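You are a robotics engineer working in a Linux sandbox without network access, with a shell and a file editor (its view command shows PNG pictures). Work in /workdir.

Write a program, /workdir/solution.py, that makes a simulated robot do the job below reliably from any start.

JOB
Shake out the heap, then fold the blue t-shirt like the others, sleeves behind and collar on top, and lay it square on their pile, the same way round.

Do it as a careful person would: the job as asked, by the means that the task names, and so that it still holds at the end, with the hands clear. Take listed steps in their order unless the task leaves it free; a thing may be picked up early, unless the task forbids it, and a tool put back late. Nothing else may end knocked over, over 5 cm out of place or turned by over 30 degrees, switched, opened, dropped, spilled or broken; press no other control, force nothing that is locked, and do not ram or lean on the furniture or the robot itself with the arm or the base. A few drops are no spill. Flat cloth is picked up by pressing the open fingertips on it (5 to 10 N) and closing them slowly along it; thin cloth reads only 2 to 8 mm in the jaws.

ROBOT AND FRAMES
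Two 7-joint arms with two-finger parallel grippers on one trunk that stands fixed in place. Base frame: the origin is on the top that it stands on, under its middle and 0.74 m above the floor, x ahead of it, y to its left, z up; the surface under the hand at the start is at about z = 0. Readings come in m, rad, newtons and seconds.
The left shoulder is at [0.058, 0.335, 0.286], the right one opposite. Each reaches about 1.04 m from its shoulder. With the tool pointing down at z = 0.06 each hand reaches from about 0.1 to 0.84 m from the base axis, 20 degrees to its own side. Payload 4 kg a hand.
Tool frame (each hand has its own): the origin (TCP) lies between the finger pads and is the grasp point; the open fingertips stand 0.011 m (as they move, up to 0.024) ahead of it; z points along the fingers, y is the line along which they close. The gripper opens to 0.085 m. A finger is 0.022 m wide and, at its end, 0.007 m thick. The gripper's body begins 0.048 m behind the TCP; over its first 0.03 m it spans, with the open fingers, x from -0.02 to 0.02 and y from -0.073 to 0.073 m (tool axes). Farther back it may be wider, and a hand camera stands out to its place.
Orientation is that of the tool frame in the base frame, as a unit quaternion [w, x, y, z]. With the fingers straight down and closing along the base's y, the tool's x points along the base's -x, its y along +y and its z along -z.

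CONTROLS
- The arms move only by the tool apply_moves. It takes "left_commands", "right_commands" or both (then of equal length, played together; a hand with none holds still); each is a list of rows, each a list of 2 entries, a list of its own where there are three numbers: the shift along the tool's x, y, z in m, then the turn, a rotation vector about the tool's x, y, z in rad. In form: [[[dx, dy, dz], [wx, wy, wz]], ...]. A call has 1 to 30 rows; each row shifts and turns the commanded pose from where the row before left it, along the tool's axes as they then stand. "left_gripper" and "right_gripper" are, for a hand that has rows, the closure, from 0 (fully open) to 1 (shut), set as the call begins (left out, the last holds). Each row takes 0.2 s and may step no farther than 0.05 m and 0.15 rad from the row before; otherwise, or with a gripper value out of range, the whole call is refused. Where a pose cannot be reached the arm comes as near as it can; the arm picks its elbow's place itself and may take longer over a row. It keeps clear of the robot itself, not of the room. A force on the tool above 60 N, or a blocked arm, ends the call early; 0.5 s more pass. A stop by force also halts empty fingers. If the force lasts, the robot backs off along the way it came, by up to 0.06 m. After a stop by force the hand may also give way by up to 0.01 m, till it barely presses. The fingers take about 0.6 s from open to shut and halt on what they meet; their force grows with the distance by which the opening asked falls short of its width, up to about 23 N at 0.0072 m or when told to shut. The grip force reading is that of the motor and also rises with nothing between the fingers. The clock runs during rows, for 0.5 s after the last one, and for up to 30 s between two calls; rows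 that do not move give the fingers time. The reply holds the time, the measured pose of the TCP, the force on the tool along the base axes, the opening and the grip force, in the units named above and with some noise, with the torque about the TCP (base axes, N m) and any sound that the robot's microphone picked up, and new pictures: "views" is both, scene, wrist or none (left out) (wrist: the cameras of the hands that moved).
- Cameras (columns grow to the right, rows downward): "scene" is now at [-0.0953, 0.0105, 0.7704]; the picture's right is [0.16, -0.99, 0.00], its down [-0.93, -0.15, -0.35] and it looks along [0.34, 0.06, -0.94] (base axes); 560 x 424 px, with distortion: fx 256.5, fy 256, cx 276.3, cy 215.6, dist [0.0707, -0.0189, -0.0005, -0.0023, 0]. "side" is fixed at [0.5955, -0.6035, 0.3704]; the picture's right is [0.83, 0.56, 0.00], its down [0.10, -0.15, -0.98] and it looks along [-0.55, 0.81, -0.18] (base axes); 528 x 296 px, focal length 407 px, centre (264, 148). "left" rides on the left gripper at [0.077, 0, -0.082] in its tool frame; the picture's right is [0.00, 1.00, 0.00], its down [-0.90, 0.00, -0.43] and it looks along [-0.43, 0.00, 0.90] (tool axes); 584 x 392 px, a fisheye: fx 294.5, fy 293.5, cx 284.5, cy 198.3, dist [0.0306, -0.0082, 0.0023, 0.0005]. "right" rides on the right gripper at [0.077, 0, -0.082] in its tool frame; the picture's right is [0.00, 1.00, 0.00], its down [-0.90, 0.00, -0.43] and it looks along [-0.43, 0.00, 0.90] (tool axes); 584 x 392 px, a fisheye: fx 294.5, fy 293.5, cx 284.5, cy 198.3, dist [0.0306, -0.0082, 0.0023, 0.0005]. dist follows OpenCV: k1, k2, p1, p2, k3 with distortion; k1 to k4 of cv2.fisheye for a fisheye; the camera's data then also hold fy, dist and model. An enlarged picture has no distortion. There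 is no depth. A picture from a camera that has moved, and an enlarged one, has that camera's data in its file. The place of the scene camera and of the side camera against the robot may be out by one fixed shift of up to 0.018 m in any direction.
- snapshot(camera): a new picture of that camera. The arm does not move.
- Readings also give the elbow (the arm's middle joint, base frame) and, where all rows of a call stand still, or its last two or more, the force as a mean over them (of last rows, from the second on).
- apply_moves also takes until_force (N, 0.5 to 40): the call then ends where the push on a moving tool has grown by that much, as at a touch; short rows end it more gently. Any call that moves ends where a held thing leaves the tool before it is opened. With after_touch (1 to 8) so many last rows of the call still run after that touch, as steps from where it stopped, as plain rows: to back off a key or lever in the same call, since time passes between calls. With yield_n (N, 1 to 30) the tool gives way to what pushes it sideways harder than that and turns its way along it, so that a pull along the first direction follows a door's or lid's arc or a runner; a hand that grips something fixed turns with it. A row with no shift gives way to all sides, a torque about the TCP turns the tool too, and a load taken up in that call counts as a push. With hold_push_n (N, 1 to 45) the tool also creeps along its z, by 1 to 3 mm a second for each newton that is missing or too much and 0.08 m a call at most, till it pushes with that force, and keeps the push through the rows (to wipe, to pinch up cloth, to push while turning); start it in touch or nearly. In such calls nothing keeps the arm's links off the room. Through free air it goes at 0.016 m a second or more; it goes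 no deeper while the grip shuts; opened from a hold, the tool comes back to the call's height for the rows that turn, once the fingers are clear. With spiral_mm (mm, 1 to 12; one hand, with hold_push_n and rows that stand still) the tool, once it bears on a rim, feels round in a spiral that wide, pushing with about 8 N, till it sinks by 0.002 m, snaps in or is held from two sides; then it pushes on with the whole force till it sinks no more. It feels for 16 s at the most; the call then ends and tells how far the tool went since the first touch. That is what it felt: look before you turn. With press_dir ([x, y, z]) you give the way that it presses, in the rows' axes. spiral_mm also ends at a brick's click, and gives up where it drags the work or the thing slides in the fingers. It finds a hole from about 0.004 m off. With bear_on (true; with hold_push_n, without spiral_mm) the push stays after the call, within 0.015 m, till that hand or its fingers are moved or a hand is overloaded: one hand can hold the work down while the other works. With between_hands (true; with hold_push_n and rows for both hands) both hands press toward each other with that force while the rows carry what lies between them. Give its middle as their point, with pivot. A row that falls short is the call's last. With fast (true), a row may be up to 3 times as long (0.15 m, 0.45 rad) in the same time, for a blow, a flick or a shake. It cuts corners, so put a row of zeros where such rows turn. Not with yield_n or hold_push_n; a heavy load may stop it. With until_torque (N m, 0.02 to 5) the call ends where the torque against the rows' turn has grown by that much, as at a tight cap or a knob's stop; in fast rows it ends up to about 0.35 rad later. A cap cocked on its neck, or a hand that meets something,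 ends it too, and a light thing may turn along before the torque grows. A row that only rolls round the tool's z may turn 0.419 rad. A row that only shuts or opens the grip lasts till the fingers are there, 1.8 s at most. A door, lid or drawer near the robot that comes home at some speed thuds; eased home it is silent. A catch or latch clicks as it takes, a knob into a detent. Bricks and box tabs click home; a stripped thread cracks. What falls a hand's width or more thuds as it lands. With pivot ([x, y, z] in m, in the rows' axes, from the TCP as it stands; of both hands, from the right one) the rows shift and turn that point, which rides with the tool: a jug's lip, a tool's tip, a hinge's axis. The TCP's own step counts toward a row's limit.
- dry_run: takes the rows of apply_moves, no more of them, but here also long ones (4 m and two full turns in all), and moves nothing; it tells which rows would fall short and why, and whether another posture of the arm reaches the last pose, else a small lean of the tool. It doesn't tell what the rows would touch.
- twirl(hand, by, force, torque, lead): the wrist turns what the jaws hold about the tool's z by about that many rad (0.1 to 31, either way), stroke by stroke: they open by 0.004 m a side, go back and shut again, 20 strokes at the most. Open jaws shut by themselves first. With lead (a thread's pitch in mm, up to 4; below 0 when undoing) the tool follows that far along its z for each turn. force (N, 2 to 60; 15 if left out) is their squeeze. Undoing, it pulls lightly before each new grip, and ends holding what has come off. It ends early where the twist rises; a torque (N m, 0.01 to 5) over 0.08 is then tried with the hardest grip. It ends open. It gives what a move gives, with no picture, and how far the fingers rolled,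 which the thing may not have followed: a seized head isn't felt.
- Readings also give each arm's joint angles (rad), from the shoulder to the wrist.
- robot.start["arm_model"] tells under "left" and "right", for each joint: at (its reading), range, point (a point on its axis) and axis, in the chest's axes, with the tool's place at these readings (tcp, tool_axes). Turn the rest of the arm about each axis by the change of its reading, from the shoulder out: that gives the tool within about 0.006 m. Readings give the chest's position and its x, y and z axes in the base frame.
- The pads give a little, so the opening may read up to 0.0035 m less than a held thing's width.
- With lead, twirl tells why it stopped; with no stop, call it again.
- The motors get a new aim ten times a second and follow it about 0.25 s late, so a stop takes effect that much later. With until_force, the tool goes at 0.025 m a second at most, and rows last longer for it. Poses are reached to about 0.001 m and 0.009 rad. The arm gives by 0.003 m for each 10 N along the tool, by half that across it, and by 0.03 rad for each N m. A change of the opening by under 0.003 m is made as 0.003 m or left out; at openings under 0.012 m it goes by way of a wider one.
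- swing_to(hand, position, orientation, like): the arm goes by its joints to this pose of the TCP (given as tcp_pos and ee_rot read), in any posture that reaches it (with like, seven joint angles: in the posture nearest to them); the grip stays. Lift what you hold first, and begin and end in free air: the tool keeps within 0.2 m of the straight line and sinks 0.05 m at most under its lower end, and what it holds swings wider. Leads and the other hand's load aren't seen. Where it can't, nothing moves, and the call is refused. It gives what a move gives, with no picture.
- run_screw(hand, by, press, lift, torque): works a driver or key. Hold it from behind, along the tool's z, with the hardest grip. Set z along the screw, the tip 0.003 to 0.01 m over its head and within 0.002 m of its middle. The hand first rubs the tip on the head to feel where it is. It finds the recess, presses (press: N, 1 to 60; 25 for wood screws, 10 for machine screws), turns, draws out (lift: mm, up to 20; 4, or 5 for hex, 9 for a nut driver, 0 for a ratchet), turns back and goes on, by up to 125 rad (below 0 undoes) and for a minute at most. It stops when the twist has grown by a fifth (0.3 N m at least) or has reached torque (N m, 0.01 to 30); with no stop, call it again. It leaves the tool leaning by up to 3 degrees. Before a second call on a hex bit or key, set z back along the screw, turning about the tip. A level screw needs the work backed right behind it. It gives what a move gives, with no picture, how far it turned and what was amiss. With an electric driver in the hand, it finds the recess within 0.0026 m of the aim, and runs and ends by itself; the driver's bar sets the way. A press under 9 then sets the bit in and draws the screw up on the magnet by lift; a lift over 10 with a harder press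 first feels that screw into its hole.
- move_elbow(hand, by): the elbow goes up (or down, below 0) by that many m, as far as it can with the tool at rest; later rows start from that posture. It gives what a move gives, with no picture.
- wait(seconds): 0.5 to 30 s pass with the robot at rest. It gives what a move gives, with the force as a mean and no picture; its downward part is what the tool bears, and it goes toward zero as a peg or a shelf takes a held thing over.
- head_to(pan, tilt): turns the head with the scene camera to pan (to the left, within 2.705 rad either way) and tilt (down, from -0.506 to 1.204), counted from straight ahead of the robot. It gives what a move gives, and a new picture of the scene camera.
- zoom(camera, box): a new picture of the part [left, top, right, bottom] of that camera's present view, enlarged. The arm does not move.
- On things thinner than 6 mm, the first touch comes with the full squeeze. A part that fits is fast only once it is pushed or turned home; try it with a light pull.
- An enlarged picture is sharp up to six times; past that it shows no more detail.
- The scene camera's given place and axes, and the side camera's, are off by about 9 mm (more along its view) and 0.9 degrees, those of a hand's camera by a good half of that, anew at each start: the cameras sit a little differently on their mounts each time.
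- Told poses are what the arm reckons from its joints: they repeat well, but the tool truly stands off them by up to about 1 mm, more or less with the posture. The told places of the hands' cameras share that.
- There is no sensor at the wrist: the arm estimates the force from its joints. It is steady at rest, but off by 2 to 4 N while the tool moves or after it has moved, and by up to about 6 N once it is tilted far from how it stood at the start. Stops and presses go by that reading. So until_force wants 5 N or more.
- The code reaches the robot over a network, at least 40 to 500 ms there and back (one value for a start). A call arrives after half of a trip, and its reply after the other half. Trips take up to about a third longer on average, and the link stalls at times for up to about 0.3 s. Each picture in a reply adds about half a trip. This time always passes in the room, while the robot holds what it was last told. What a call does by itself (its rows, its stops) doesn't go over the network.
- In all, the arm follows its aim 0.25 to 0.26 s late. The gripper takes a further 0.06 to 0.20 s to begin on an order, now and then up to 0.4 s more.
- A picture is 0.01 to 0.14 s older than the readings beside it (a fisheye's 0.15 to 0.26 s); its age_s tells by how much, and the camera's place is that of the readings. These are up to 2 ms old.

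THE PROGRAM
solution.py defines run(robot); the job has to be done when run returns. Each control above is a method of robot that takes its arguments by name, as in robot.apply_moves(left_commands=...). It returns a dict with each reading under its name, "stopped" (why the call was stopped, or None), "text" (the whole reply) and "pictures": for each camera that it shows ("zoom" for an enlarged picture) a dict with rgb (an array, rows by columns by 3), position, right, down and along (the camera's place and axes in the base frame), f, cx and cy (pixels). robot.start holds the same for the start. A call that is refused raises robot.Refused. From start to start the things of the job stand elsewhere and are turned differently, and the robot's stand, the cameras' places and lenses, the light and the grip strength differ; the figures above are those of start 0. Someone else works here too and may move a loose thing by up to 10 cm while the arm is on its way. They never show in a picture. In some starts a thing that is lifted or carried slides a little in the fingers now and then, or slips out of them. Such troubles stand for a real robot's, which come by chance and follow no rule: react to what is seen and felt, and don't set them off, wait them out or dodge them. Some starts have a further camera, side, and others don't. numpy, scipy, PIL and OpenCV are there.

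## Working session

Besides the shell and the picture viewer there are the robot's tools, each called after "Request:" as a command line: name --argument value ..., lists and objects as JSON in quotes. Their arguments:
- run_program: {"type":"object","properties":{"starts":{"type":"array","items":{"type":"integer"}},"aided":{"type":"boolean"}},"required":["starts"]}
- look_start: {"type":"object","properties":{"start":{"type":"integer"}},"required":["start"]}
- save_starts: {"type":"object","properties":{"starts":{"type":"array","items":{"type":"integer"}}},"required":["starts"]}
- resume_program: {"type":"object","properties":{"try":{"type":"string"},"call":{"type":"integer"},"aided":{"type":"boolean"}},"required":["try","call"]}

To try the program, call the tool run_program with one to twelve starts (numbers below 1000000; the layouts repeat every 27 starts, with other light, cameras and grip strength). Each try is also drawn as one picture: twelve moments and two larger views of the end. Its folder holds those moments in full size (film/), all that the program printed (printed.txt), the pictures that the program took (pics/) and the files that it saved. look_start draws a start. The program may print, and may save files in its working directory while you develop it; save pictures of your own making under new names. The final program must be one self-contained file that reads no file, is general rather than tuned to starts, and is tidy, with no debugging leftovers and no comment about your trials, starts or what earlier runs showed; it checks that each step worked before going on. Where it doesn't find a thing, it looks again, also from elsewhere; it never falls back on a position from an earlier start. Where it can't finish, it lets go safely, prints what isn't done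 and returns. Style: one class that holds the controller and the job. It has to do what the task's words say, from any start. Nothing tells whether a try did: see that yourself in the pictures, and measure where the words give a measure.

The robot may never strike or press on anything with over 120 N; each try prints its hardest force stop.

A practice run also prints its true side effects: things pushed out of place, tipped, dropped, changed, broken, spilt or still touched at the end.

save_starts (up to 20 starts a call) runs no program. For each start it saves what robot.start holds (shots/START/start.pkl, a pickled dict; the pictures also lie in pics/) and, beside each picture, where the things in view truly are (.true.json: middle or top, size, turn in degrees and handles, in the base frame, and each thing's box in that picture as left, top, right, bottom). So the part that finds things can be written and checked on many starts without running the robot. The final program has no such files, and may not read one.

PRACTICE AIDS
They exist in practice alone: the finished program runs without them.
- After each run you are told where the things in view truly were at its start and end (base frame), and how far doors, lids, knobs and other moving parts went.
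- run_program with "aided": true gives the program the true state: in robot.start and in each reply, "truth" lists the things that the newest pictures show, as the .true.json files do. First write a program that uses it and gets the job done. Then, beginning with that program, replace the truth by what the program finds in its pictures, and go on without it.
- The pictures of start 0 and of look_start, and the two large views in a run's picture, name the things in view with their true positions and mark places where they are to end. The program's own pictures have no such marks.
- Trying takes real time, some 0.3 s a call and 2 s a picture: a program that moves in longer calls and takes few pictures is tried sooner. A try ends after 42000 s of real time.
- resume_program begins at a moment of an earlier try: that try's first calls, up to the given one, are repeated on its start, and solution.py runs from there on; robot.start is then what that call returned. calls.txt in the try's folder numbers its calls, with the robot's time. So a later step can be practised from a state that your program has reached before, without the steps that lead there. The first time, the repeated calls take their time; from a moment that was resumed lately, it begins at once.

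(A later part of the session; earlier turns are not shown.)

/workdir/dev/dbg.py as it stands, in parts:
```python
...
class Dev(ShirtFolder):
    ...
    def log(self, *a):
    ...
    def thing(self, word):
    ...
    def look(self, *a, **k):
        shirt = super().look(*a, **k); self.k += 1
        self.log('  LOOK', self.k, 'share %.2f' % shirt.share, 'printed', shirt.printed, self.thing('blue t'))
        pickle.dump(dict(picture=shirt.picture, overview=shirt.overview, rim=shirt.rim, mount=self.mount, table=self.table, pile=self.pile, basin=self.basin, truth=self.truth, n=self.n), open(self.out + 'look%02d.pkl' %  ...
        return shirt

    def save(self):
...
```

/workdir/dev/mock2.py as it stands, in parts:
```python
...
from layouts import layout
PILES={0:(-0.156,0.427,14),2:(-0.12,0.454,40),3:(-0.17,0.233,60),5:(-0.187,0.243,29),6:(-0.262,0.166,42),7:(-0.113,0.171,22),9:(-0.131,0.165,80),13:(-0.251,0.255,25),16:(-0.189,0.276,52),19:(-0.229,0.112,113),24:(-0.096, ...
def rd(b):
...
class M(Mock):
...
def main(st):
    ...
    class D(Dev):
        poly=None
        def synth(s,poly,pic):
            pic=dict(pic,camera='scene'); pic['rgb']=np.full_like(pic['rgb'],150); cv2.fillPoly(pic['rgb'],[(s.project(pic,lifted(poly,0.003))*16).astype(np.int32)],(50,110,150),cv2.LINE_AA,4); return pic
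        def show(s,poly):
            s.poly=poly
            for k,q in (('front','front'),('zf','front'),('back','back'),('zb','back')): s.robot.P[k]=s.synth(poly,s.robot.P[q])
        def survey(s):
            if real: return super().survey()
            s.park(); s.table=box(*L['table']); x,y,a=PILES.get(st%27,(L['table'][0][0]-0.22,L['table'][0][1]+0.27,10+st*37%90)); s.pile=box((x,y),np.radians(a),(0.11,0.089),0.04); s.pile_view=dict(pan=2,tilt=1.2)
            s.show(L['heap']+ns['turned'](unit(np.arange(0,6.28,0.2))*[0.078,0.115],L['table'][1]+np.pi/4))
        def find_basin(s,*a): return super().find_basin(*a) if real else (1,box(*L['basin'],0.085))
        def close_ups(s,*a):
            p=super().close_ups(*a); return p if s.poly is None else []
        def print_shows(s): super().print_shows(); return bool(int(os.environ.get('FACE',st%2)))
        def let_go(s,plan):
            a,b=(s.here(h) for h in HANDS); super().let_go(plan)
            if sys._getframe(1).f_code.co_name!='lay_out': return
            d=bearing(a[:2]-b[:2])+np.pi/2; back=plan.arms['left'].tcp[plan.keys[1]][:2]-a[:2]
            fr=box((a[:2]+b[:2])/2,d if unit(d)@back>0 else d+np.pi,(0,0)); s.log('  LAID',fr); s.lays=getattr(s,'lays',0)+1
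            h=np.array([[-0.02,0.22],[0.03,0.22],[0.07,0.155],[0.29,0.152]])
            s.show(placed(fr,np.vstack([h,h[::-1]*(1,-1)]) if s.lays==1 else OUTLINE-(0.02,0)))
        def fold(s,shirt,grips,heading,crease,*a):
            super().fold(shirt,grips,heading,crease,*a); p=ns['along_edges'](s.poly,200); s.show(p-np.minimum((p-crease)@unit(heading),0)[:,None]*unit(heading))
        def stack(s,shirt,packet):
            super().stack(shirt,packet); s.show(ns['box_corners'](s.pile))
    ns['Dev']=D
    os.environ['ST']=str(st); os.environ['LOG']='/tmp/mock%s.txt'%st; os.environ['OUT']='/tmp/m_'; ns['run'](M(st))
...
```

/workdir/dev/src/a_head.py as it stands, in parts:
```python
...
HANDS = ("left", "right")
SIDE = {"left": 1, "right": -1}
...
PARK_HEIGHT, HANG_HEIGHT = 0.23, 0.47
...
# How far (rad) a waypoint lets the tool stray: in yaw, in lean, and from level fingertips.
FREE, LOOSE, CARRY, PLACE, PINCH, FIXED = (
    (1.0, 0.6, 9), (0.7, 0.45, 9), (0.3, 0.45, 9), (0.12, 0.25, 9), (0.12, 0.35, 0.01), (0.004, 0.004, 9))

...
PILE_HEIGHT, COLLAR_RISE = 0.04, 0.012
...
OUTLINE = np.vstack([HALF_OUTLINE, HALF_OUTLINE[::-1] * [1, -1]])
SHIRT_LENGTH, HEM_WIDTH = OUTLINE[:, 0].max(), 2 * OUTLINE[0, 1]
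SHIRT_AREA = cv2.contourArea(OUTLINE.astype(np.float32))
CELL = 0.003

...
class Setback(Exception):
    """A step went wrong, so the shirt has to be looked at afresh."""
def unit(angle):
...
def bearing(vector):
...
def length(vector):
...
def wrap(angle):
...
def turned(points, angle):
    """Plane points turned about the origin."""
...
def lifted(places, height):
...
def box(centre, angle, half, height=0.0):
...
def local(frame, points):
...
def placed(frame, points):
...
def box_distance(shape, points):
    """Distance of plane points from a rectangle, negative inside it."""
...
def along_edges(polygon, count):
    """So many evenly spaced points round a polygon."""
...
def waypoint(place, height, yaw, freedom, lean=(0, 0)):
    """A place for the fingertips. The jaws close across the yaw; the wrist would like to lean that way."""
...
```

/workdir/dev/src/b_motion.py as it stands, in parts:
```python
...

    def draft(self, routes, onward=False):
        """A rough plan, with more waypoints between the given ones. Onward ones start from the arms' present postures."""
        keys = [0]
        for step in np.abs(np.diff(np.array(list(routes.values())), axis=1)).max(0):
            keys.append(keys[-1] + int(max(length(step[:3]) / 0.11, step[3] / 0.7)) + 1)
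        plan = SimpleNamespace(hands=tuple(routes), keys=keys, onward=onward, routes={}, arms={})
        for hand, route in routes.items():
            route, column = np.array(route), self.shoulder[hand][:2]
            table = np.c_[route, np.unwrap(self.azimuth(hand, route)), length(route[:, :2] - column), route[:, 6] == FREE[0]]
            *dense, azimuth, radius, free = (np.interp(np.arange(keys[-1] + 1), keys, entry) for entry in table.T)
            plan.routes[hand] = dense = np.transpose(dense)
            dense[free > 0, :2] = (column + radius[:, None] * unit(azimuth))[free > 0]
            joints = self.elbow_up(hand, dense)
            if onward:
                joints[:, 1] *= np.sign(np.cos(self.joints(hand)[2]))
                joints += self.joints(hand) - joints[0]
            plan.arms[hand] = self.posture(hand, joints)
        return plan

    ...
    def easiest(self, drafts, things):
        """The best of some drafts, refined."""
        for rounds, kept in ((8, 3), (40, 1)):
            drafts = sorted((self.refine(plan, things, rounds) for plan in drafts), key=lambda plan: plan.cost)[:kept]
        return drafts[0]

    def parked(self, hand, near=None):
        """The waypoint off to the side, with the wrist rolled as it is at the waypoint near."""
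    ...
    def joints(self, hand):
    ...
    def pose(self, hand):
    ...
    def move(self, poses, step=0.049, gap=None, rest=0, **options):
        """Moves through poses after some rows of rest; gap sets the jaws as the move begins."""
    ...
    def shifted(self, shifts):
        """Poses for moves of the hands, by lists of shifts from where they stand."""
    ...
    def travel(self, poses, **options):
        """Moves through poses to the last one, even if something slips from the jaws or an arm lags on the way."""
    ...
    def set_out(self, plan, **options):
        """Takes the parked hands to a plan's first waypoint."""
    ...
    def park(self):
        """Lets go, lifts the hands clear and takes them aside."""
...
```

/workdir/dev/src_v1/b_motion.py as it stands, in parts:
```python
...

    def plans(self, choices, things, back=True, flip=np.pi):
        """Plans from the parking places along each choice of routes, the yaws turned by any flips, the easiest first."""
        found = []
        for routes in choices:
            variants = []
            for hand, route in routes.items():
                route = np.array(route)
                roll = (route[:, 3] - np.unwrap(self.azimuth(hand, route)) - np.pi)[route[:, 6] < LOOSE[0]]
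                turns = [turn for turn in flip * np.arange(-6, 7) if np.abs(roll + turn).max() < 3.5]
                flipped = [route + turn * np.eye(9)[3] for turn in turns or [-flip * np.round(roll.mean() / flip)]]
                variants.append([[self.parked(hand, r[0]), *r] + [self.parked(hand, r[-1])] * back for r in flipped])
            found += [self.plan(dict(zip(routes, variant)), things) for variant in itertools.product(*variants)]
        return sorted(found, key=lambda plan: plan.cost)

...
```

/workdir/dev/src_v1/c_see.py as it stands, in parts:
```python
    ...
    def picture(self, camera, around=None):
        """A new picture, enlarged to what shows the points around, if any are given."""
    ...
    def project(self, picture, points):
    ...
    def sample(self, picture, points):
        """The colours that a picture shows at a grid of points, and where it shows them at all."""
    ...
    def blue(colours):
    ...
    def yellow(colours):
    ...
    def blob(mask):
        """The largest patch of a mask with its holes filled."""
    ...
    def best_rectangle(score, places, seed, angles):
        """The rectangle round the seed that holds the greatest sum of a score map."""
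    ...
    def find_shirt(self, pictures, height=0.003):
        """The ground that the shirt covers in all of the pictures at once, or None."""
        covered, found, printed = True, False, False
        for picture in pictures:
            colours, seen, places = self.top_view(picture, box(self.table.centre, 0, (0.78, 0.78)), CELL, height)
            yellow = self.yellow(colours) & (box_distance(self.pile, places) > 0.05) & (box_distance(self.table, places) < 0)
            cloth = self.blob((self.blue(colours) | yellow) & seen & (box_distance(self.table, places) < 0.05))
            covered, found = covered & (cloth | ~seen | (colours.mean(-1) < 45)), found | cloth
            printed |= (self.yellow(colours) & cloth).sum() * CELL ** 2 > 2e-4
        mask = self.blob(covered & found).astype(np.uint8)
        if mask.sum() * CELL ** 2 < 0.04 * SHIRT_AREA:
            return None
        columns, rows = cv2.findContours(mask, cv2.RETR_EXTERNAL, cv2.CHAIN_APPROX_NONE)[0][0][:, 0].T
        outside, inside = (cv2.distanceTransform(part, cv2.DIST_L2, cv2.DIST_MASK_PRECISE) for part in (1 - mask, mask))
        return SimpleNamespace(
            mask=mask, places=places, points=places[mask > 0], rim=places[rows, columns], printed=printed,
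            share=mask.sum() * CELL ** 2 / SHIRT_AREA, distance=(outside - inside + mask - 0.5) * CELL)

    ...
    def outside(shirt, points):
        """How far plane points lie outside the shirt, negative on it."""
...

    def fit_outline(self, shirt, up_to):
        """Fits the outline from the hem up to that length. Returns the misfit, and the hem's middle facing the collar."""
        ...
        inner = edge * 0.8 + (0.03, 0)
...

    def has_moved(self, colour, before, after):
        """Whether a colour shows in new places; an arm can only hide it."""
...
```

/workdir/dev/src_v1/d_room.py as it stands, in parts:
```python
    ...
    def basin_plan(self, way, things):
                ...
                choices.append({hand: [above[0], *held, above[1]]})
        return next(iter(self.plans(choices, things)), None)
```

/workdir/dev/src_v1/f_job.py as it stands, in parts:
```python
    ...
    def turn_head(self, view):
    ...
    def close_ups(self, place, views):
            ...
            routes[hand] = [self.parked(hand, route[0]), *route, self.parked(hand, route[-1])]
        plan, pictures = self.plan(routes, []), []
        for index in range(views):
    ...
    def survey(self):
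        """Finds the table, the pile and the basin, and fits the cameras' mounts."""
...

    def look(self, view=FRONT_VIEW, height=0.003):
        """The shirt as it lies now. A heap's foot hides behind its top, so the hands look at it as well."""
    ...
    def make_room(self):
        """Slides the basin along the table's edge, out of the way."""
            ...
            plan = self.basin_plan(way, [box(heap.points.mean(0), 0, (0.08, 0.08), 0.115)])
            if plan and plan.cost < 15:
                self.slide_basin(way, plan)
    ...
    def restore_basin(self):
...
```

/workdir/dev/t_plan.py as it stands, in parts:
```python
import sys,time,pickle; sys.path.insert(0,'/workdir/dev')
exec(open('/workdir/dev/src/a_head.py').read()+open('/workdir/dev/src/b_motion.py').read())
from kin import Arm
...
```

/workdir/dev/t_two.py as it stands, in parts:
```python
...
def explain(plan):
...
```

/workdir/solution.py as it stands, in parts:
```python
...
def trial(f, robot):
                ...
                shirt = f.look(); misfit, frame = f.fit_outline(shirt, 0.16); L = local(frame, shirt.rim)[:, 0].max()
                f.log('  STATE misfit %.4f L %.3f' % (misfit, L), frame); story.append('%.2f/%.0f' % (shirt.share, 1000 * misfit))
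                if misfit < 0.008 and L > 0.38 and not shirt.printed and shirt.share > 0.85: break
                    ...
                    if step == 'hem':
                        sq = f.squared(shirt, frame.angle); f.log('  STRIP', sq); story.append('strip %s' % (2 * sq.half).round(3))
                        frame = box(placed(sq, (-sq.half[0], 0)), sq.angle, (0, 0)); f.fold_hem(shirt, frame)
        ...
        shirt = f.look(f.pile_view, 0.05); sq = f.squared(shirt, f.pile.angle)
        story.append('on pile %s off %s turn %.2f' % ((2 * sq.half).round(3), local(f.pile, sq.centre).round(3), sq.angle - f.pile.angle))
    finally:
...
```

View /tmp/b.png

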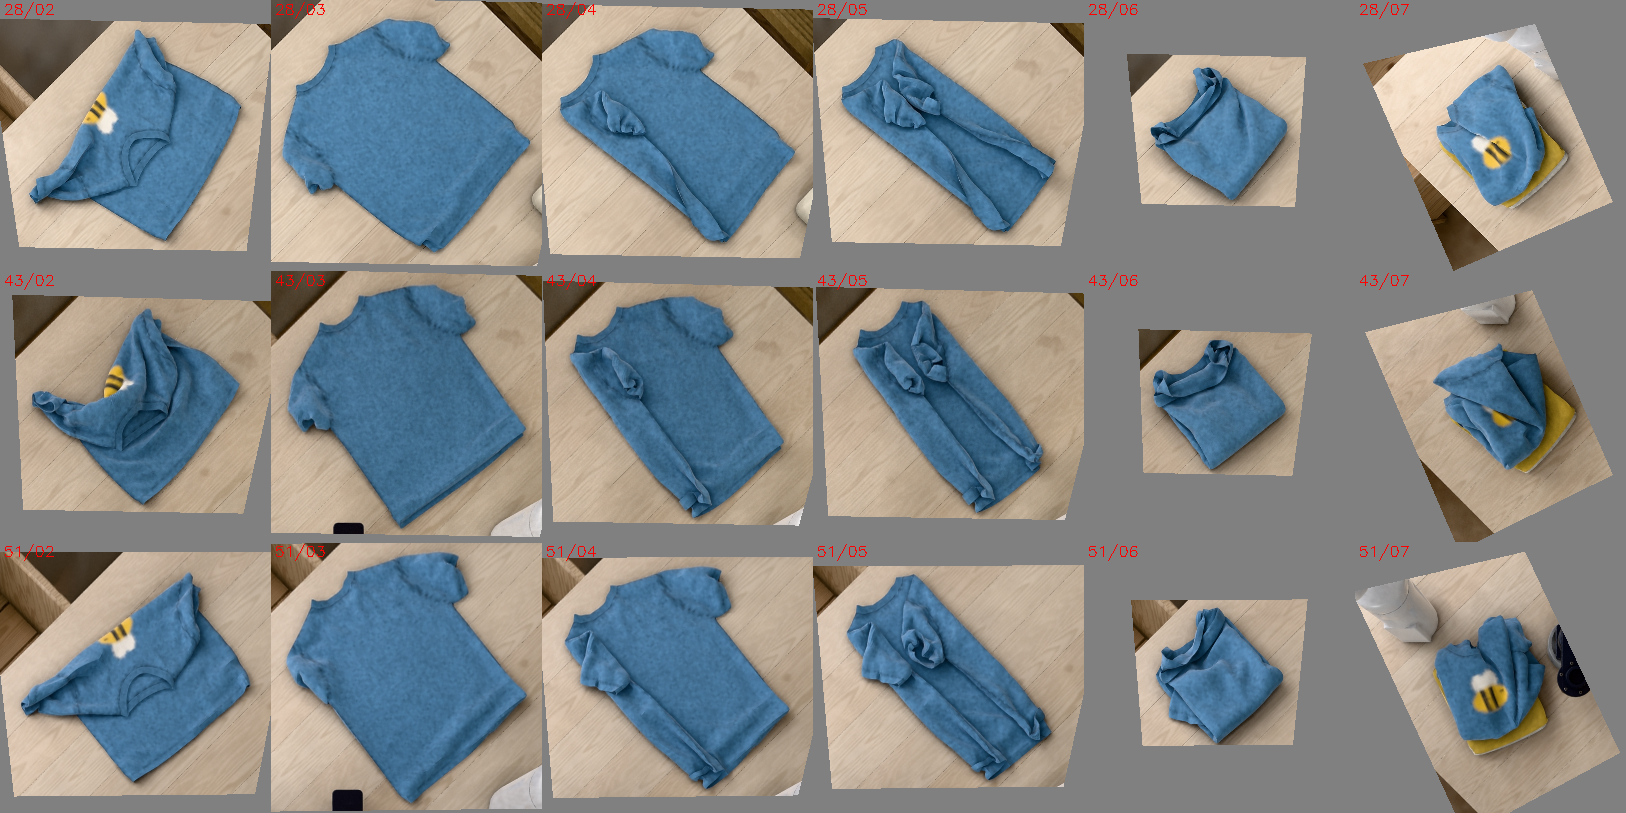

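View /workdir/runs/008_start28/film.png

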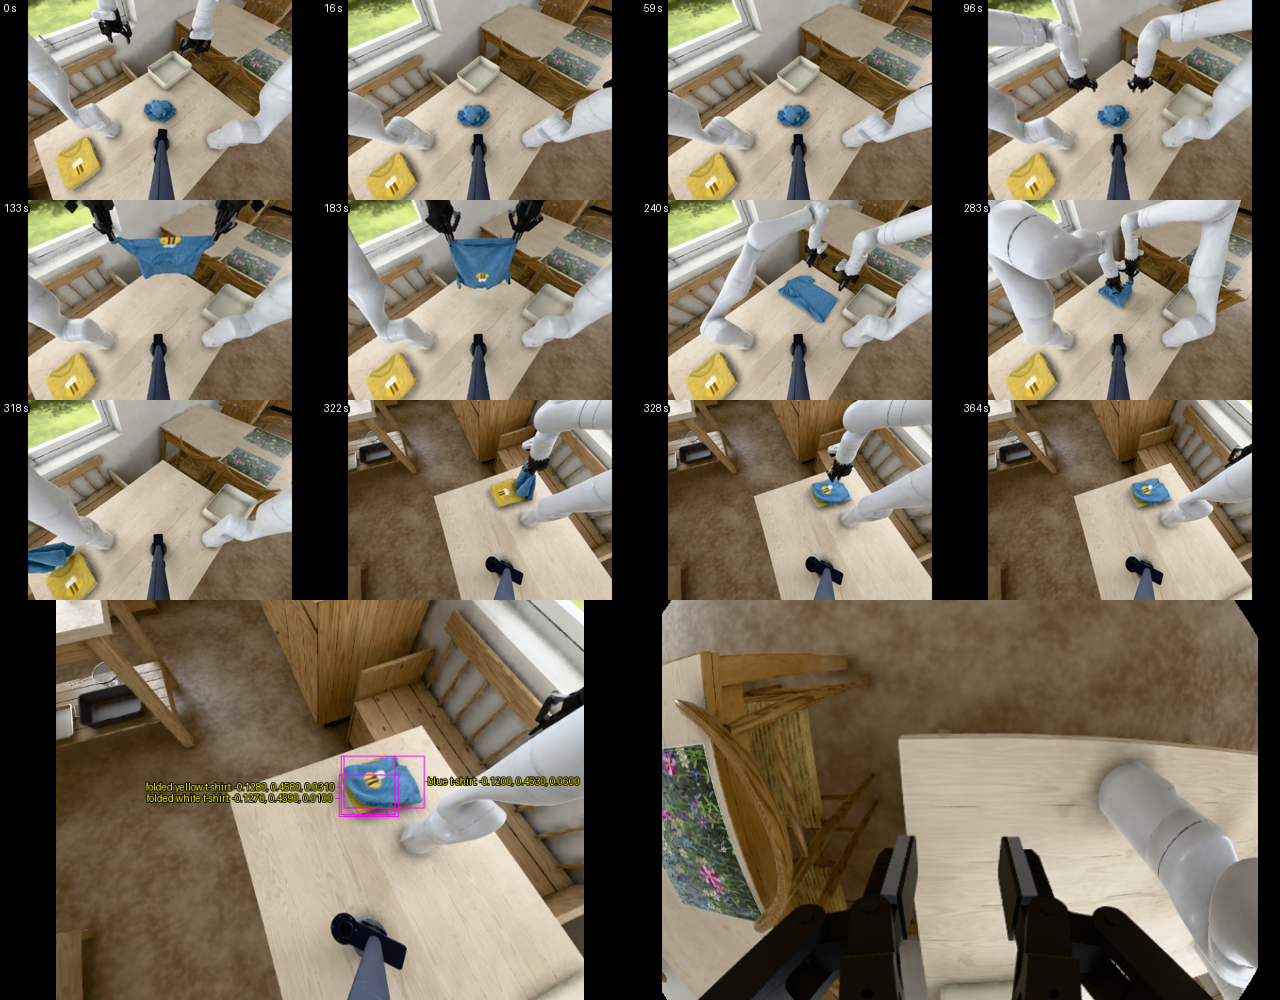

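```bash
cd /workdir/dev; python3 - <<'E'
import re
def sub(path, a, b, n=1):
    s=open(path).read(); assert s.count(a)>=1,(path,a); open(path,'w').write(s.replace(a,b) if n==0 else s.replace(a,b,n))
sub('src/a_head.py','''FREE, LOOSE, CARRY, PLACE, PINCH, FIXED = (
    (1.0, 0.6, 9), (0.7, 0.45, 9), (0.3, 0.45, 9), (0.12, 0.25, 9), (0.12, 0.35, 0.01), (0.004, 0.004, 9))''',
'''FREE, LOOSE, HANG, CARRY = (1.0, 0.6, 9), (0.7, 0.45, 9), (0.45, 0.6, 9), (0.3, 0.45, 9)
PLACE, PINCH, FIXED = (0.12, 0.25, 9), (0.12, 0.35, 0.01), (0.004, 0.004, 9)''')
sub('src/b_motion.py','def draft(self, routes, onward=False):','def draft(self, routes, onward=False, handicap=0):')
sub('src/b_motion.py','keys=keys, onward=onward, routes={}, arms={})','keys=keys, onward=onward, handicap=handicap, routes={}, arms={})')
sub('src/b_motion.py','key=lambda plan: plan.cost)[:kept]','key=lambda plan: plan.cost + plan.handicap)[:kept]')
sub('src/d_room.py','        return next(iter(self.plans(choices, things)), None)','        return self.easiest(self.drafts(choices), things) if choices else None')
sub('src/f_job.py','plan, pictures = self.plan(routes, []), []','plan, pictures = self.easiest([self.draft(routes)], []), []')
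sub('src/f_job.py','if plan and plan.cost < 15:','if plan and plan.strain < 4:')
sub('src/c_see.py','''            cloth = self.blob((self.blue(colours) | yellow) & seen & (box_distance(self.table, places) < 0.05))
            covered, found = covered & (cloth | ~seen | (colours.mean(-1) < 45)), found | cloth
            printed |= (self.yellow(colours) & cloth).sum() * CELL ** 2 > 2e-4
''','''            cloth = (self.blue(colours) | yellow) & seen & (box_distance(self.table, places) < 0.05)
            cloth = self.blob(cv2.morphologyEx(cloth.astype(np.uint8), cv2.MORPH_CLOSE, np.ones((3, 3) if len(pictures) == 1 else (5, 5), np.uint8)))
            covered, found = covered & (cloth | ~seen | (colours.mean(-1) < 45)), found | cloth
            printed = self.yellow(colours) & cloth
''')
sub('src/c_see.py','covered, found, printed = True, False, False','covered, found = True, False')
sub('src/c_see.py','rim=places[rows, columns], printed=printed,','rim=places[rows, columns],\n            emblem=places[printed].mean(0) if printed.sum() * CELL ** 2 > 4e-4 else None,')
s=open('src/c_see.py').read()
a=s.index('    def fit_outline('); b=s.index('    def has_moved(')
s=s[:a]+'''    def fit_shape(self, shirt, edge, guesses):
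        """Fits points of an outline to the shirt's. Returns the misfit, and the frame at the hem's middle facing the collar."""
        inner = edge * 0.8 + (0.03, 0)

        def misfit(pose):
            on_edge, within = (self.outside(shirt, pose[..., None, :2] + turned(part, pose[..., 2:])) for part in (edge, inner))
            return np.minimum(np.abs(on_edge), 0.02).mean(-1) + np.clip(within, 0, 0.02).mean(-1)

        best = guesses[misfit(guesses).argmin()]
        fit = minimize(misfit, best, method="Nelder-Mead", options=dict(
            initial_simplex=best + np.vstack([np.zeros(3), np.diag([0.01, 0.01, 0.05])]), xatol=3e-4, fatol=1e-5))
        return fit.fun, box(fit.x[:2], wrap(fit.x[2]), (0, 0))

    def fit_hem(self, shirt):
        edge, rim = along_edges(OUTLINE, 90), shirt.rim[::3]
        one, other = (rim[i] for i in np.nonzero(np.abs(length(rim[:, None] - rim) - HEM_WIDTH + 0.01) < 0.025))
        return self.fit_shape(shirt, edge[edge[:, 0] < 0.16], np.vstack([np.c_[(one + other) / 2, bearing(other - one) + np.pi / 2], np.zeros(3)]))

    def fit_front(self, shirt):
        """Fits the shirt as lying face up, with each side spread or tucked under. Its frame tells which sides are spread."""
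        middle, fits = shirt.points.mean(0), []
        angles = bearing(shirt.emblem - middle) + np.arange(-0.8, 0.81, 0.08)
        for spread in ((), (1,), (-1,), (1, -1)):
            left, right = (1 if side in spread else self.WIDTH / 2 for side in (1, -1))
            edge = along_edges(np.clip(OUTLINE, (0.012, -right), (1, left)), 120)
            guesses = np.c_[middle - turned(edge.mean(0), angles), angles]
            misfit, frame = self.fit_shape(shirt, edge[(np.abs(edge[:, 0] - 0.31) > 0.085) | (np.abs(edge[:, 1]) < 0.105)], guesses)
            frame.spread = spread
            fits.append((misfit, frame))
        return min(fits, key=lambda fit: fit[0])

    def flank(self, shirt, frame, side):
        """How far out a side of the shirt lies at the stations along it."""
        along, across = local(frame, shirt.points).T
        return np.array([(side * across[np.abs(along - station) < 0.01]).max(initial=0) for station in STATIONS])

'''+s[b:]
open('src/c_see.py','w').write(s)
sub('src/a_head.py','CELL = 0.003','STATIONS = np.arange(0.05, 0.38, 0.02)\nCELL = 0.003')
E
cat > src/e_cloth.py <<'E'

    # ---- Handling cloth ----

    @staticmethod
    def approach(place, yaw, floor=0.0, lean=(0, 0)):
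        """Three waypoints down to the cloth."""
        return [waypoint(place, 0.15, yaw, CARRY, lean), waypoint(place, floor + 0.04, yaw, PINCH, lean),
                waypoint(place, floor + 0.008, yaw, PINCH, lean)]

    def set_down(self, place, yaw, ahead, lean, floor=0.0):
        """Three waypoints that tip the held pleat over ahead, and draw the fingers out from under it."""
        return [waypoint(place, floor + 0.012, yaw, PLACE, lean * ahead),
                waypoint(place + self.WIPE * ahead, floor + self.WIPE_RISE, yaw, PLACE, lean * ahead),
                waypoint(place + self.WIPE * ahead, floor + 0.13, yaw, CARRY, lean * ahead / 2)]

    def holding(self, hands):
        return all(self.state[hand + "_finger_gap"] > 0.0012 for hand in hands)

    def pinch(self, plan, shirt, gap, sweep=(0, 0)):
        """Follows a plan down to the cloth, presses, and shuts the jaws while they sweep that far along it."""
        self.set_out(plan, gap=gap)
        if self.has_moved(self.blue, shirt.overview, self.follow(plan, 1, 2, views="scene")["pictures"]["scene"]):
            raise Setback("the shirt has been moved")
        self.follow(plan, 2, 3, step=0.02)
        press = dict(hold_push_n=7)
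        self.move({hand: [] for hand in plan.hands}, rest=3, **press)
        self.move(self.shifted({hand: [np.r_[sweep, 0]] for hand in plan.hands}), step=0.006, gap=0, **press)
        if not self.holding(plan.hands):
            self.move({hand: [] for hand in plan.hands}, rest=2, **press)
        if not self.holding(plan.hands):
            raise Setback("the cloth was not caught")

    def let_go(self, plan, at, gap=0.02):
        """Opens the jaws at the waypoint where a set_down begins, and follows the plan to its end."""
        self.follow(plan, at, at + 1, step=0.015, gap=gap, rest=2)
        self.follow(plan, at + 1, len(plan.keys) - 1)

    # ---- Shaking out ----

    def far_ends(self, shirt, slant):
        """Grips at the two ends of the shirt's longest extent, or of one at that slant to it."""
        middle = shirt.points.mean(0)
        one, other = np.unravel_index(length(shirt.rim[:, None] - shirt.rim).argmax(), (len(shirt.rim),) * 2)
        frame = box(middle, bearing(shirt.rim[one] - shirt.rim[other]) + slant, (0, 0))
        for _ in range(2):
            along, across = local(frame, shirt.points).T
            ends = placed(frame, [[end - sense * self.HEAP_INSET, across[sense * (end - along) < 0.014].mean()]
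                                  for sense, end in ((1, along.max()), (-1, along.min()))])
            frame.angle = bearing(ends[0] - ends[1])
        return ends

    def hem_corners(self, shirt, frame):
        rim, grips = local(frame, shirt.rim), []
        for side in (1, -1):
            corner = rim[(rim @ (-1, side) - 10 * np.maximum(length(rim - OUTLINE[0] * (1, side)) - 0.05, 0)).argmax()]
            grips.append(corner + (0.017, -side * (self.HEM_GAP / 2 + 0.003)))
        return placed(frame, grips)

    def hang_up(self, shirt, grips, gap, freedom):
        """Lifts the shirt by two places, draws it taut and shakes it."""
        span, choices = length(grips[0] - grips[1]), []
        for pair in (grips, grips[::-1]):
            line = bearing(pair[0] - pair[1])
            turn = wrap(np.pi / 2 - line)
            if abs(turn) < 1.9:
                yaws = {hand: line + np.pi * (hand == "left") if freedom is LOOSE else line + np.pi / 2 for hand in HANDS}
                choices.append({hand: self.approach(grip, yaws[hand]) + [waypoint(grip, 0.12, yaws[hand], CARRY), waypoint(
                    self.middle + (0, SIDE[hand] * span / 2), HANG_HEIGHT, yaws[hand] + turn, freedom, (0, 0.15 * SIDE[hand]))]
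                    for hand, grip in zip(HANDS, pair)})
        plan = self.easiest(self.drafts(choices, back=False, flip=2 * np.pi if freedom is LOOSE else np.pi), [self.basin])
        self.pinch(plan, shirt, gap)
        self.follow(plan, 3, 5)
        if self.holding(HANDS):
            self.move(self.shifted({hand: [(0, SIDE[hand] * (0.5 - span) / 2, 0)] for hand in HANDS}), step=0.01, until_force=6)
        strokes = np.array([(0, 0, 0), *self.SHAKE * 2, (0, 0, 0), (0, 0, 0), (0, 0, 0)])
        self.travel(self.shifted({hand: strokes - (0, SIDE[hand] * self.SLACK, 0) for hand in HANDS}), step=0.145, fast=True)

    def print_shows(self):
        """Whether the shirt, hanging by its hem, turns its front to the robot."""
        middle = np.mean([self.here(hand)[:3] for hand in HANDS], 0)
        across, down = np.meshgrid(np.arange(-0.08, 0.08, CELL), np.arange(0.17, 0.38, CELL))
        points = middle + np.stack([0 * down, across, -down], -1)
        colours, _ = self.sample(self.picture("scene"), points)
        return self.yellow(colours).sum() * CELL ** 2 > 3e-4

    def lay_out(self, spots, depth, freedom, lean):
        """Trails the hanging shirt down on the best of the spots: (handicap, held edge's place, its way, turn of the hands)."""
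        now = {hand: self.here(hand) for hand in HANDS}
        span, drafts = length(now["left"][:2] - now["right"][:2]), []
        for handicap, place, ahead, turn in sorted(spots, key=lambda spot: spot[0])[:5]:
            routes = {}
            for hand in HANDS:
                offset, yaw = (0, SIDE[hand] * span / 2), now[hand][3] + turn
                end, first = place + turned(offset, turn), place - (depth + self.DRAG) * ahead
                route = [now[hand]] + [
                    waypoint(now[hand][:2] - offset + share * (first - now[hand][:2] + offset) + turned(offset, share * turn),
                             HANG_HEIGHT + share * (depth + 0.04 - HANG_HEIGHT), now[hand][3] + share * turn, freedom)
                    for share in (1 / 3, 2 / 3, 1)]
                route += [waypoint(end - (depth + self.DRAG - 0.03) * ahead, depth - 0.02, yaw, freedom),
                          waypoint(end - 0.045 * ahead, 0.035, yaw, CARRY, 0.8 * lean * ahead), *self.set_down(end, yaw, ahead, lean)]
                routes[hand] = route + [self.parked(hand, route[-1])]
            drafts.append(self.draft(routes, True, handicap))
        plan = self.easiest(drafts, [self.basin])
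        self.follow(plan, 0, 6)
        self.let_go(plan, 6)

    def shake_by_ends(self, shirt, slant):
        self.hang_up(shirt, self.far_ends(shirt, slant), self.HEAP_GAP, LOOSE)
        self.lay_out([(-600 * min(room, 0.05), place, -unit(angle), wrap(2 * angle) / 2) for room, place, angle in self.rough_spots],
                     0.31, LOOSE, self.LEAN)

    def shake_by_hem(self, shirt, frame):
        """Ends with the shirt face up, and with its collar pointing a way from which the hands can turn it to the pile."""
        self.hang_up(shirt, self.hem_corners(shirt, frame), self.HEM_GAP, CARRY)
        front, spots = np.pi * self.print_shows(), []
        for room, place, angle in self.flat_spots:
            if abs(wrap(angle - front)) < 1.75:
                spots.append((200 * max(abs(angle - 0.25) - 1.6, 0) - 600 * min(room, 0.04), place, -unit(angle), wrap(angle - front)))
        self.lay_out(spots, SHIRT_LENGTH - 0.02, CARRY, self.HEM_LEAN)

    # ---- Folding ----

    def tuck(self, shirt, frame, side):
        """Lifts the shirt by the ends of a crease till the side hangs free, and lays it back with that side trailing under."""
        crease = np.full(2, self.WIDTH / 2)
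        if -side not in frame.spread:
            crease = self.WIDTH - np.polyval(np.polyfit(STATIONS, self.flank(shirt, frame, -side), 1), (0, SHIRT_LENGTH))
        line = box(placed(frame, (0, side * crease[0])), frame.angle + side * np.diff(crease)[0] / SHIRT_LENGTH, (0, 0))
        along, across = local(line, shirt.points).T
        on_line = along[np.abs(across + side * 0.004) < CELL]
        ends = placed(line, [(on_line.min() + self.TUCK_INSET, 0), (on_line.max() - self.TUCK_INSET, 0)])
        inward, height = unit(line.angle - side * np.pi / 2), np.clip((side * across).max() + self.TUCK_CLEAR, 0.08, 0.15)
        gap, yaw, routes = self.TUCK_GAP, line.angle, []
        for grip, sense in zip(ends, (-1, 1)):
            held = grip + gap / 2 * inward + sense * self.TAUT * unit(line.angle)
            arc = [(0.8 * height, height, 0), (height + self.OVERSHOOT, height - 0.01, 0), (0.04, 0.035, 0.8)]
            routes.append(self.approach(grip, yaw)
                          + [waypoint(held + way * inward, up, yaw, CARRY, -lean * self.TUCK_LEAN * inward) for way, up, lean in arc]
                          + self.set_down(held + self.TUCK_END * inward, yaw, -inward, self.TUCK_LEAN))
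        choices = [dict(zip(HANDS, pair)) for pair in (routes, routes[::-1]) if pair[0][0][1] > pair[1][0][1] - 0.12]
        plan = self.easiest(self.drafts(choices), [self.basin])
        self.pinch(plan, shirt, gap, gap / 2 * inward)
        self.follow(plan, 3, 5, step=self.TUCK_STEP)
        self.follow(plan, 5, 7, step=self.TUCK_STEP)
        self.let_go(plan, 7)

    def way_to_pile(self, start, facing):
        """Places and facings for the hanging shirt, between the mast and the left arm's column to the pile's collar end."""
        goal = placed(self.pile, (self.pile.half[0] + self.RUN_UP, 0))
        stops = [(*start, facing), (0.17, 0.14, 1.05), (0, 0.165, 1.2), (*goal, self.pile.angle)]
        if goal[1] > 0.33:
            stops.insert(3, (-0.17, 0.29, (self.pile.angle + 0.9) / 2))
        return np.vstack([np.linspace(one, other, int(abs(one[2] - other[2]) / 0.5) + 2)[1:] for one, other in zip(stops, stops[1:])])

    def stack(self, shirt, frame):
        """Lifts the strip by its middle, so that it hangs in half, and trails it over the pile with the collar half on top."""
        left, right = (np.polyfit(STATIONS, side * self.flank(shirt, frame, side), 1) for side in (1, -1))
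        slope, offset = (left + right) / 2
        frame = box(placed(frame, (0, offset)), frame.angle + slope, (0, 0))
        fold = local(frame, shirt.rim)[:, 0].max() - self.FOLDED_LENGTH
        half, collar, gap = np.polyval(left - right, fold) / 2 - self.FOLD_INSET, unit(frame.angle), self.FOLD_GAP
        middle, ahead = placed(frame, (fold, 0)), -unit(self.pile.angle)
        top, end = middle + 0.8 * self.FOLDED_LENGTH * collar, placed(self.pile, (self.FOLD_END - self.pile.half[0], 0))
        way, routes = self.way_to_pile(top, frame.angle), {}
        for hand, side in SIDE.items():
            here, there = (side * half * unit(angle + np.pi / 2) for angle in (frame.angle, self.pile.angle))
            yaw, last_yaw = frame.angle + np.pi / 2, self.pile.angle + np.pi / 2
            carried = [waypoint(stop[:2] + side * half * unit(stop[2] + np.pi / 2), self.CARRY_HEIGHT, stop[2] + np.pi / 2, HANG) for stop in way]
            routes[hand] = [
                *self.approach(middle + here, yaw, 0.004),
                waypoint(top + here, self.FOLDED_LENGTH, yaw, CARRY), waypoint(top + here, self.CARRY_HEIGHT, yaw, HANG), *carried,
                waypoint(way[-1, :2] + there, PILE_HEIGHT + self.FOLDED_LENGTH - self.DIP, last_yaw, HANG),
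                waypoint(end + there - 0.03 * ahead, PILE_HEIGHT + 0.04, last_yaw, CARRY, 0.8 * self.FOLD_LEAN * ahead),
                *self.set_down(end + there, last_yaw, ahead, self.FOLD_LEAN, PILE_HEIGHT + self.FOLD_FLOOR), *carried[::-1]]
        plan = self.easiest(self.drafts([routes]), [self.basin, self.pile])
        over = 5 + len(way)
        self.pinch(plan, shirt, gap, self.FOLD_SWEEP * gap * collar)
        self.follow(plan, 3, 5, step=0.03)
        self.follow(plan, 5, over, step=0.035)
        self.turn_head(self.pile_view)
        self.follow(plan, over, over + 3, step=0.025)
        self.let_go(plan, over + 3, self.FOLD_OPEN)

    def squared(self, shirt, angle):
        """The rectangle that the folded shirt fills, facing about that way, with the collar's rise included."""
        near = box_distance(box(shirt.points.mean(0), 0, (0.3, 0.3)), shirt.places) < 0
        window = np.ix_(near.any(1), near.any(0))
        shape = self.best_rectangle(2.0 * shirt.mask[window] - 1, shirt.places[window], shirt.points.mean(0),
                                    angle + np.radians(np.arange(-14, 14.1, 1)))
        return box(placed(shape, (COLLAR_RISE / 2, 0)), shape.angle, shape.half + (COLLAR_RISE / 2, 0))

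    HEAP_INSET, HEAP_GAP, HEM_GAP, HEM_LEAN = 0.015, 0.04, 0.026, 0.7
    LEAN, WIPE, WIPE_RISE, DRAG, SLACK = 0.5, 0.03, 0.025, 0.06, 0.006
    SHAKE = [(0.09, 0, -0.03), (0, 0, 0.015)]
    WIDTH, TUCK_GAP, TUCK_INSET, TUCK_CLEAR, TUCK_LEAN, TUCK_END, TUCK_STEP, OVERSHOOT, TAUT = 0.183, 0.026, 0.016, 0.015, 0.5, 0.005, 0.025, 0.01, 0.002
    FOLDED_LENGTH, FOLD_INSET, FOLD_GAP, FOLD_SWEEP, FOLD_END, FOLD_LEAN, FOLD_FLOOR, FOLD_OPEN = 0.222, 0.018, 0.04, 0.5, 0.018, 0.5, 0.006, 0.03
    CARRY_HEIGHT, RUN_UP, DIP = 0.29, 0.025, 0.03
E
python3 - <<'E'
s=open('/workdir/dev/dbg.py').read()
a=s.index('    def plans('); b=s.index('    def look(')
s=s[:a]+'''    def explain(self, plan):
        T = plan.terms ** 2; n = (T.shape[1] - 20) // len(plan.hands); o = {}
        for i, h in enumerate(plan.hands):
            t = T[:, i * n:(i + 1) * n]; k = 0
            for name, m in (('pos', 3), ('lean', 3), ('yaw', 1), ('lev', 1), ('roll', 2), ('lim', 7), ('floor', 16), ('steep', 1), ('body', 18), ('self', 10)):
                v = t[:, k:k + m].sum(1); k += m
                if v.sum() > 4: o[h[0] + name] = '%d@%d' % (v.sum(), np.searchsorted(plan.keys, v.argmax()))
        v = T[:, -20:].sum(1)
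        if v.sum() > 3: o['arms'] = '%d@%d' % (v.sum(), np.searchsorted(plan.keys, v.argmax()))
        o['smooth'] = round(plan.cost - T.sum()); return o

    def easiest(self, drafts, things):
        t = time.time(); plan = super().easiest(drafts, things)
        self.log('  PLAN cost %.0f strain %.1f handicap %.0f' % (plan.cost, plan.strain, plan.handicap), sys._getframe(1).f_code.co_name, 'of', len(drafts), '%.1fs' % (time.time() - t), self.explain(plan))
        return plan

    def follow(self, plan, first, last, **options):
        who = sys._getframe(1).f_code.co_name
        if who in ('tuck', 'stack', 'lay_out') and 'views' not in options: options['views'] = 'both'
        if who == 'stack' and options.get('step') == 0.025: super().follow(plan, first, first + 1, **options); first += 1
        if who == 'let_go' and 'gap' in options and sys._getframe(2).f_code.co_name != 'lay_out': options['views'] = 'wrist'
        reply = super().follow(plan, first, last, **options)
        miss = max(length(self.pose(h)[0] - a.tcp[plan.keys[last]]) for h, a in plan.arms.items())
        drift = max(np.abs(self.joints(h) - a.joints[plan.keys[last]]).max() for h, a in plan.arms.items())
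        if miss > 0.005 or drift > 0.35: self.log('  MISS %.3f drift %.2f' % (miss, drift), {h: a.joints[plan.keys[last]].round(1).tolist() for h, a in plan.arms.items()})
        return reply

'''+s[b:]
s=s.replace("'printed', shirt.printed","'emblem', shirt.emblem")
s=s.replace("""        pickle.dump(dict(picture""","""        self.save()
        pickle.dump(dict(picture""")
open('/workdir/dev/dbg.py','w').write(s)
E
cat > x2.py <<'E'


VARIANTS = [{}] * 6
ORDER = []


def trial(f, robot):
    V = VARIANTS[ORDER.index(f.st) if f.st in ORDER else f.st % 6]; vars(f).update(V); f.log(V)
    f.survey(); f.log('table', f.table, 'pile', f.pile)
    f.make_room(); f.log('basin', f.basin, f.thing('basin'), 'middle', f.middle, 'spots', [(round(float(r), 3), p.round(2).tolist(), round(np.degrees(a))) for r, p, a in f.flat_spots])
    story, ends, shakes = [], 0, 0
    try:
        for attempt in range(9):
            try:
                shirt = f.look(); misfit, frame = f.fit_front(shirt) if shirt.emblem is not None else (1, None)
                f.log('  FRONT %.4f' % misfit, frame); story.append('%.2f/%.0f' % (shirt.share, 1000 * min(misfit, 0.099)))
                if misfit < 0.008 and shakes:
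                    f.heaped = False
                    f.log('  FLANKS', [f.flank(shirt, frame, s).round(3).tolist() for s in (1, -1)])
                    if frame.spread: story.append('tuck'); f.tuck(shirt, frame, frame.spread[0]); continue
                    story.append('strip %s' % (2 * f.squared(shirt, frame.angle).half).round(3)); f.stack(shirt, frame); break
                shakes += 1
                if shakes == 5 or not f.heaped: return
                misfit, frame = f.fit_hem(shirt); f.log('  HEM %.4f' % misfit, frame)
                if misfit < 0.009: story.append('hem'); f.shake_by_hem(shirt, frame)
                else: story.append('ends'); ends += 1; f.shake_by_ends(shirt, [0, 0.7, -0.7, 0, 1][ends - 1])
            except Setback as e:
                story.append(str(e)[:30]); f.log('  SETBACK', e)
                if 'strip' in story[-2]: return
                f.park()
        shirt = f.look(f.pile_view, 0.05); sq = f.squared(shirt, f.pile.angle)
        story.append('on pile %s off %s turn %.2f' % ((2 * sq.half).round(3), local(f.pile, sq.centre).round(3), sq.angle - f.pile.angle))
    finally:
        print(story); f.log(story)
        f.park(); f.restore_basin()
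E
python3 - <<'E'
s=open('/workdir/dev/mock2.py').read()
a=s.index("        def let_go("); b=s.index("    ns['Dev']=D")
s=s[:a]+'''        def let_go(s,plan,*args):
            a,b=(s.here(h) for h in HANDS); super().let_go(plan,*args)
            if sys._getframe(1).f_code.co_name!='lay_out': return
            d=bearing(a[:2]-b[:2])+np.pi/2; back=plan.arms['left'].tcp[plan.keys[3]][:2]-a[:2]
            fr=box((a[:2]+b[:2])/2,ns['wrap'](d if unit(d)@back>0 else d+np.pi),(0,0)); s.log('  LAID %.2f %.2f %.0f'%(*fr.centre,np.degrees(fr.angle))); s.lays=getattr(s,'lays',0)+1
            h=np.array([[-0.02,0.22],[0.03,0.22],[0.07,0.155],[0.29,0.152]])
            s.bee=placed(fr,(0.28,0)) if s.lays>1 else None
            s.show(placed(fr,np.vstack([h,h[::-1]*(1,-1)]) if s.lays==1 else OUTLINE-(0.02,0)))
        def tuck(s,shirt,frame,side):
            super().tuck(shirt,frame,side); p=local(frame,ns['along_edges'](s.poly,200)); p[:,1]=side*np.minimum(side*p[:,1],0.0915); s.show(placed(frame,p))
        def stack(s,shirt,packet):
            super().stack(shirt,packet); s.bee=None; s.show(ns['box_corners'](s.pile))
'''+s[b:]
s=s.replace("cv2.LINE_AA,4); return pic","""cv2.LINE_AA,4)
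            if s.bee is not None: cv2.fillPoly(pic['rgb'],[(s.project(pic,lifted(s.bee+0.025*unit(np.arange(0,6.2,0.3)),0.003))*16).astype(np.int32)],(220,180,30),cv2.LINE_AA,4)
            return pic""").replace("poly=None\n","poly=None; bee=None\n")
s=s.replace("PILES={0:(-0.156,0.427,14),","PILES={1:(-0.128,0.451,43),4:(-0.103,0.446,16),0:(-0.156,0.427,14),")
open('/workdir/dev/mock2.py','w').write(s)
E
cat mock0.py; ./build.sh dbg.py x2.py; export OMP_NUM_THREADS=1 OPENBLAS_NUM_THREADS=1; time python3 mock2.py 1; grep -E "PLAN|MISS|SHORT|LAID|FRONT|HEM|Error|File|spots" /tmp/mock1.txt | cut -c1-600
```

```text
import pickle, json, sys, os, numpy as np
from kin import *
class Refused(Exception): pass
class Mock:
    Refused=Refused
    def __init__(s,st):
        s.start=pickle.load(open(f'/workdir/shots/{st%27}/start.pkl','rb'))
        s.start['truth']=json.load(open(f'/workdir/shots/{st%27}/pics/000_scene.true.json'))['things']
        s.arm={h:Arm(s.start,h) for h in ('left','right')}; s.q={h:np.array(s.start[h+'_joint angles']) for h in s.arm}; s.t=0; s.hook=None
    def rep(s,txt=''):
        o=dict(clock=round(s.t,1),stopped=None,text='clock\n'+txt if txt else 'clock',pictures={})
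        for h in s.arm:
            p,R,P,A=s.arm[h].fk(s.q[h]); x=Rot.from_matrix(R).as_quat()
            o.update({h+'_tcp_pos':p.round(4).tolist(),h+'_ee_rot':x[[3,0,1,2]].tolist(),h+'_force':0,h+'_finger_gap':0,h+'_finger_force':0,h+'_joint angles':s.q[h].round(2).tolist()})
        if s.hook: s.hook(s,o)
        return o
    def apply_moves(s,**kw):
        txt=''
        for h in s.arm:
            rows=kw.get(h+'_commands')
            if rows is None: continue
            assert 1<=len(rows)<=30; n=len(rows); k=3 if kw.get('fast') else 1
            p,R,_,_=s.arm[h].fk(s.q[h])
            for i,(d,w) in enumerate(rows):
                assert np.linalg.norm(d)<=0.05*k and np.linalg.norm(w)<=0.15*k
                p=p+R@d; R=R@Rot.from_rotvec(w).as_matrix()
                s.q[h],e1,e2=s.arm[h].ik(p,R,s.q[h])
                if e1>0.002 or e2>0.01: txt+=f'SHORT {h} row {i} {e1:.3f} {e2:.3f} {s.q[h].round(2)}\n'
        s.t+=0.2*n+0.8
        return s.rep(txt)
    def swing_to(s,hand,position,orientation,like=None):
        s.q[hand],e1,e2=s.arm[hand].ik(np.array(position),Rot.from_quat(np.array(orientation)[[1,2,3,0]]).as_matrix(),like); s.t+=3
        return s.rep('SHORT swing' if e1>0.002 or e2>0.01 else '')
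    def head_to(s,**k): s.t+=2; return s.rep()
    def wait(s,seconds): s.t+=seconds; return s.rep()
    def zoom(s,**k): return dict(text='clock')
    snapshot=zoom
if __name__=='__main__':
    ns={}; exec(open('/workdir/solution.py').read(),ns)
    for st in sys.argv[1:]:
        os.environ['ST']=st; m=Mock(int(st))
        def hook(s,o):
            if s.t>22:
                a,b=(0.65,0.22) if st in('19','73') else (0.25,0.68)
                o['truth']=[dict(name='shirt',own_corners=[[b,0.03,0],[b,-0.27,0],[a,0.1,0],[a,-0.34,0]],neck=[a,-0.12,0],lies_open=1,top_z=0)]
        m.hook=hook
        ns['run'](m)
['0.21/99', 'ends', '0.78/99', 'hem', '1.03/5', 'tuck', '0.79/4', 'tuck', '0.57/4', 'strip [0.432 0.186]', 'on pile [0.222 0.174] off [-0.013 -0.015] turn 0.00']
real 13 clock 223.1
  PLAN cost 8 strain 0.1 handicap 0 basin_plan of 8 0.3s {'smooth': 7}
basin namespace(centre=array([ 0.25322078, -0.48932251]), angle=np.float64(-0.7853981633974483), half=array([0.1475, 0.1125]), height=0.085) {'name': 'washing basin', 'centre': [0.584, -0.014, 0.043], 'size': [0.295, 0.225, 0.085], 'yaw': -43.0, 'tilt': 0, 'foot_top_z': [0.0, 0.085], 'box': [223, 117, 320, 206]} middle [ 0.38034651 -0.00891718] spots [(0.075, [0.28, -0.19], 68), (0.073, [0.28, 0.19], -68), (0.072, [0.25, -0.21], 53), (0.069, [0.27, 0.15], -53), (0.068, [0.57, -0.13], 142), (0.067, [0.57, -0.08], 158), (0.067, [0.57, 0.09], -142), (0.063, [0.17, -0.01], -7), (0.062, [0.57, 0.04
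  PLAN cost 4 strain 0.1 handicap 0 close_ups of 1 0.0s {'smooth': 3}
  FRONT 1.0000 None
  HEM 0.0239 namespace(centre=array([0.11635114, 0.05090676]), angle=np.float64(-0.755581249375807), half=array([0., 0.]), height=0.0)
  PLAN cost 14 strain 0.9 handicap 0 hang_up of 1 0.1s {'smooth': 9}
  PLAN cost 35 strain 7.6 handicap -30 lay_out of 5 0.5s {'llean': '6@7', 'rlean': '10@7', 'smooth': 13}
  LAID 0.24 -0.07 23
  FRONT 1.0000 None
  HEM 0.0005 namespace(centre=array([0.51468595, 0.04441201]), angle=np.float64(-2.7449818737277436), half=array([0., 0.]), height=0.0)
  PLAN cost 5 strain 0.2 handicap 0 hang_up of 4 0.4s {'smooth': 5}
  PLAN cost 49 strain 11.4 handicap -24 lay_out of 5 1.6s {'llean': '14@7', 'rlean': '12@6', 'smooth': 18}
  LAID 0.41 -0.23 98
  FRONT 0.0053 namespace(centre=array([ 0.4150966 , -0.25927644]), angle=np.float64(1.7049445499859877), half=array([0., 0.]), height=0.0, spread=(1, -1))
  PLAN cost 24 strain 5.2 handicap 0 tuck of 4 0.6s {'llean': '4@8', 'rlean': '7@8', 'smooth': 11}
  FRONT 0.0039 namespace(centre=array([ 0.41435304, -0.25808656]), angle=np.float64(1.7078616952455619), half=array([0., 0.]), height=0.0, spread=(-1,))
  PLAN cost 11 strain 0.5 handicap 0 tuck of 4 0.6s {'smooth': 8}
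  FRONT 0.0038 namespace(centre=array([ 0.41500889, -0.25595185]), angle=np.float64(1.7081529821192305), half=array([0., 0.]), height=0.0, spread=())
  PLAN cost 50 strain 3.0 handicap 0 stack of 4 4.0s {'llean': '4@14', 'rlean': '10@14', 'smooth': 27}
  PLAN cost 8 strain 0.1 handicap 0 basin_plan of 8 0.2s {'smooth': 7}
real	0m14.041s
user	0m13.657s
sys	0m0.372s
```

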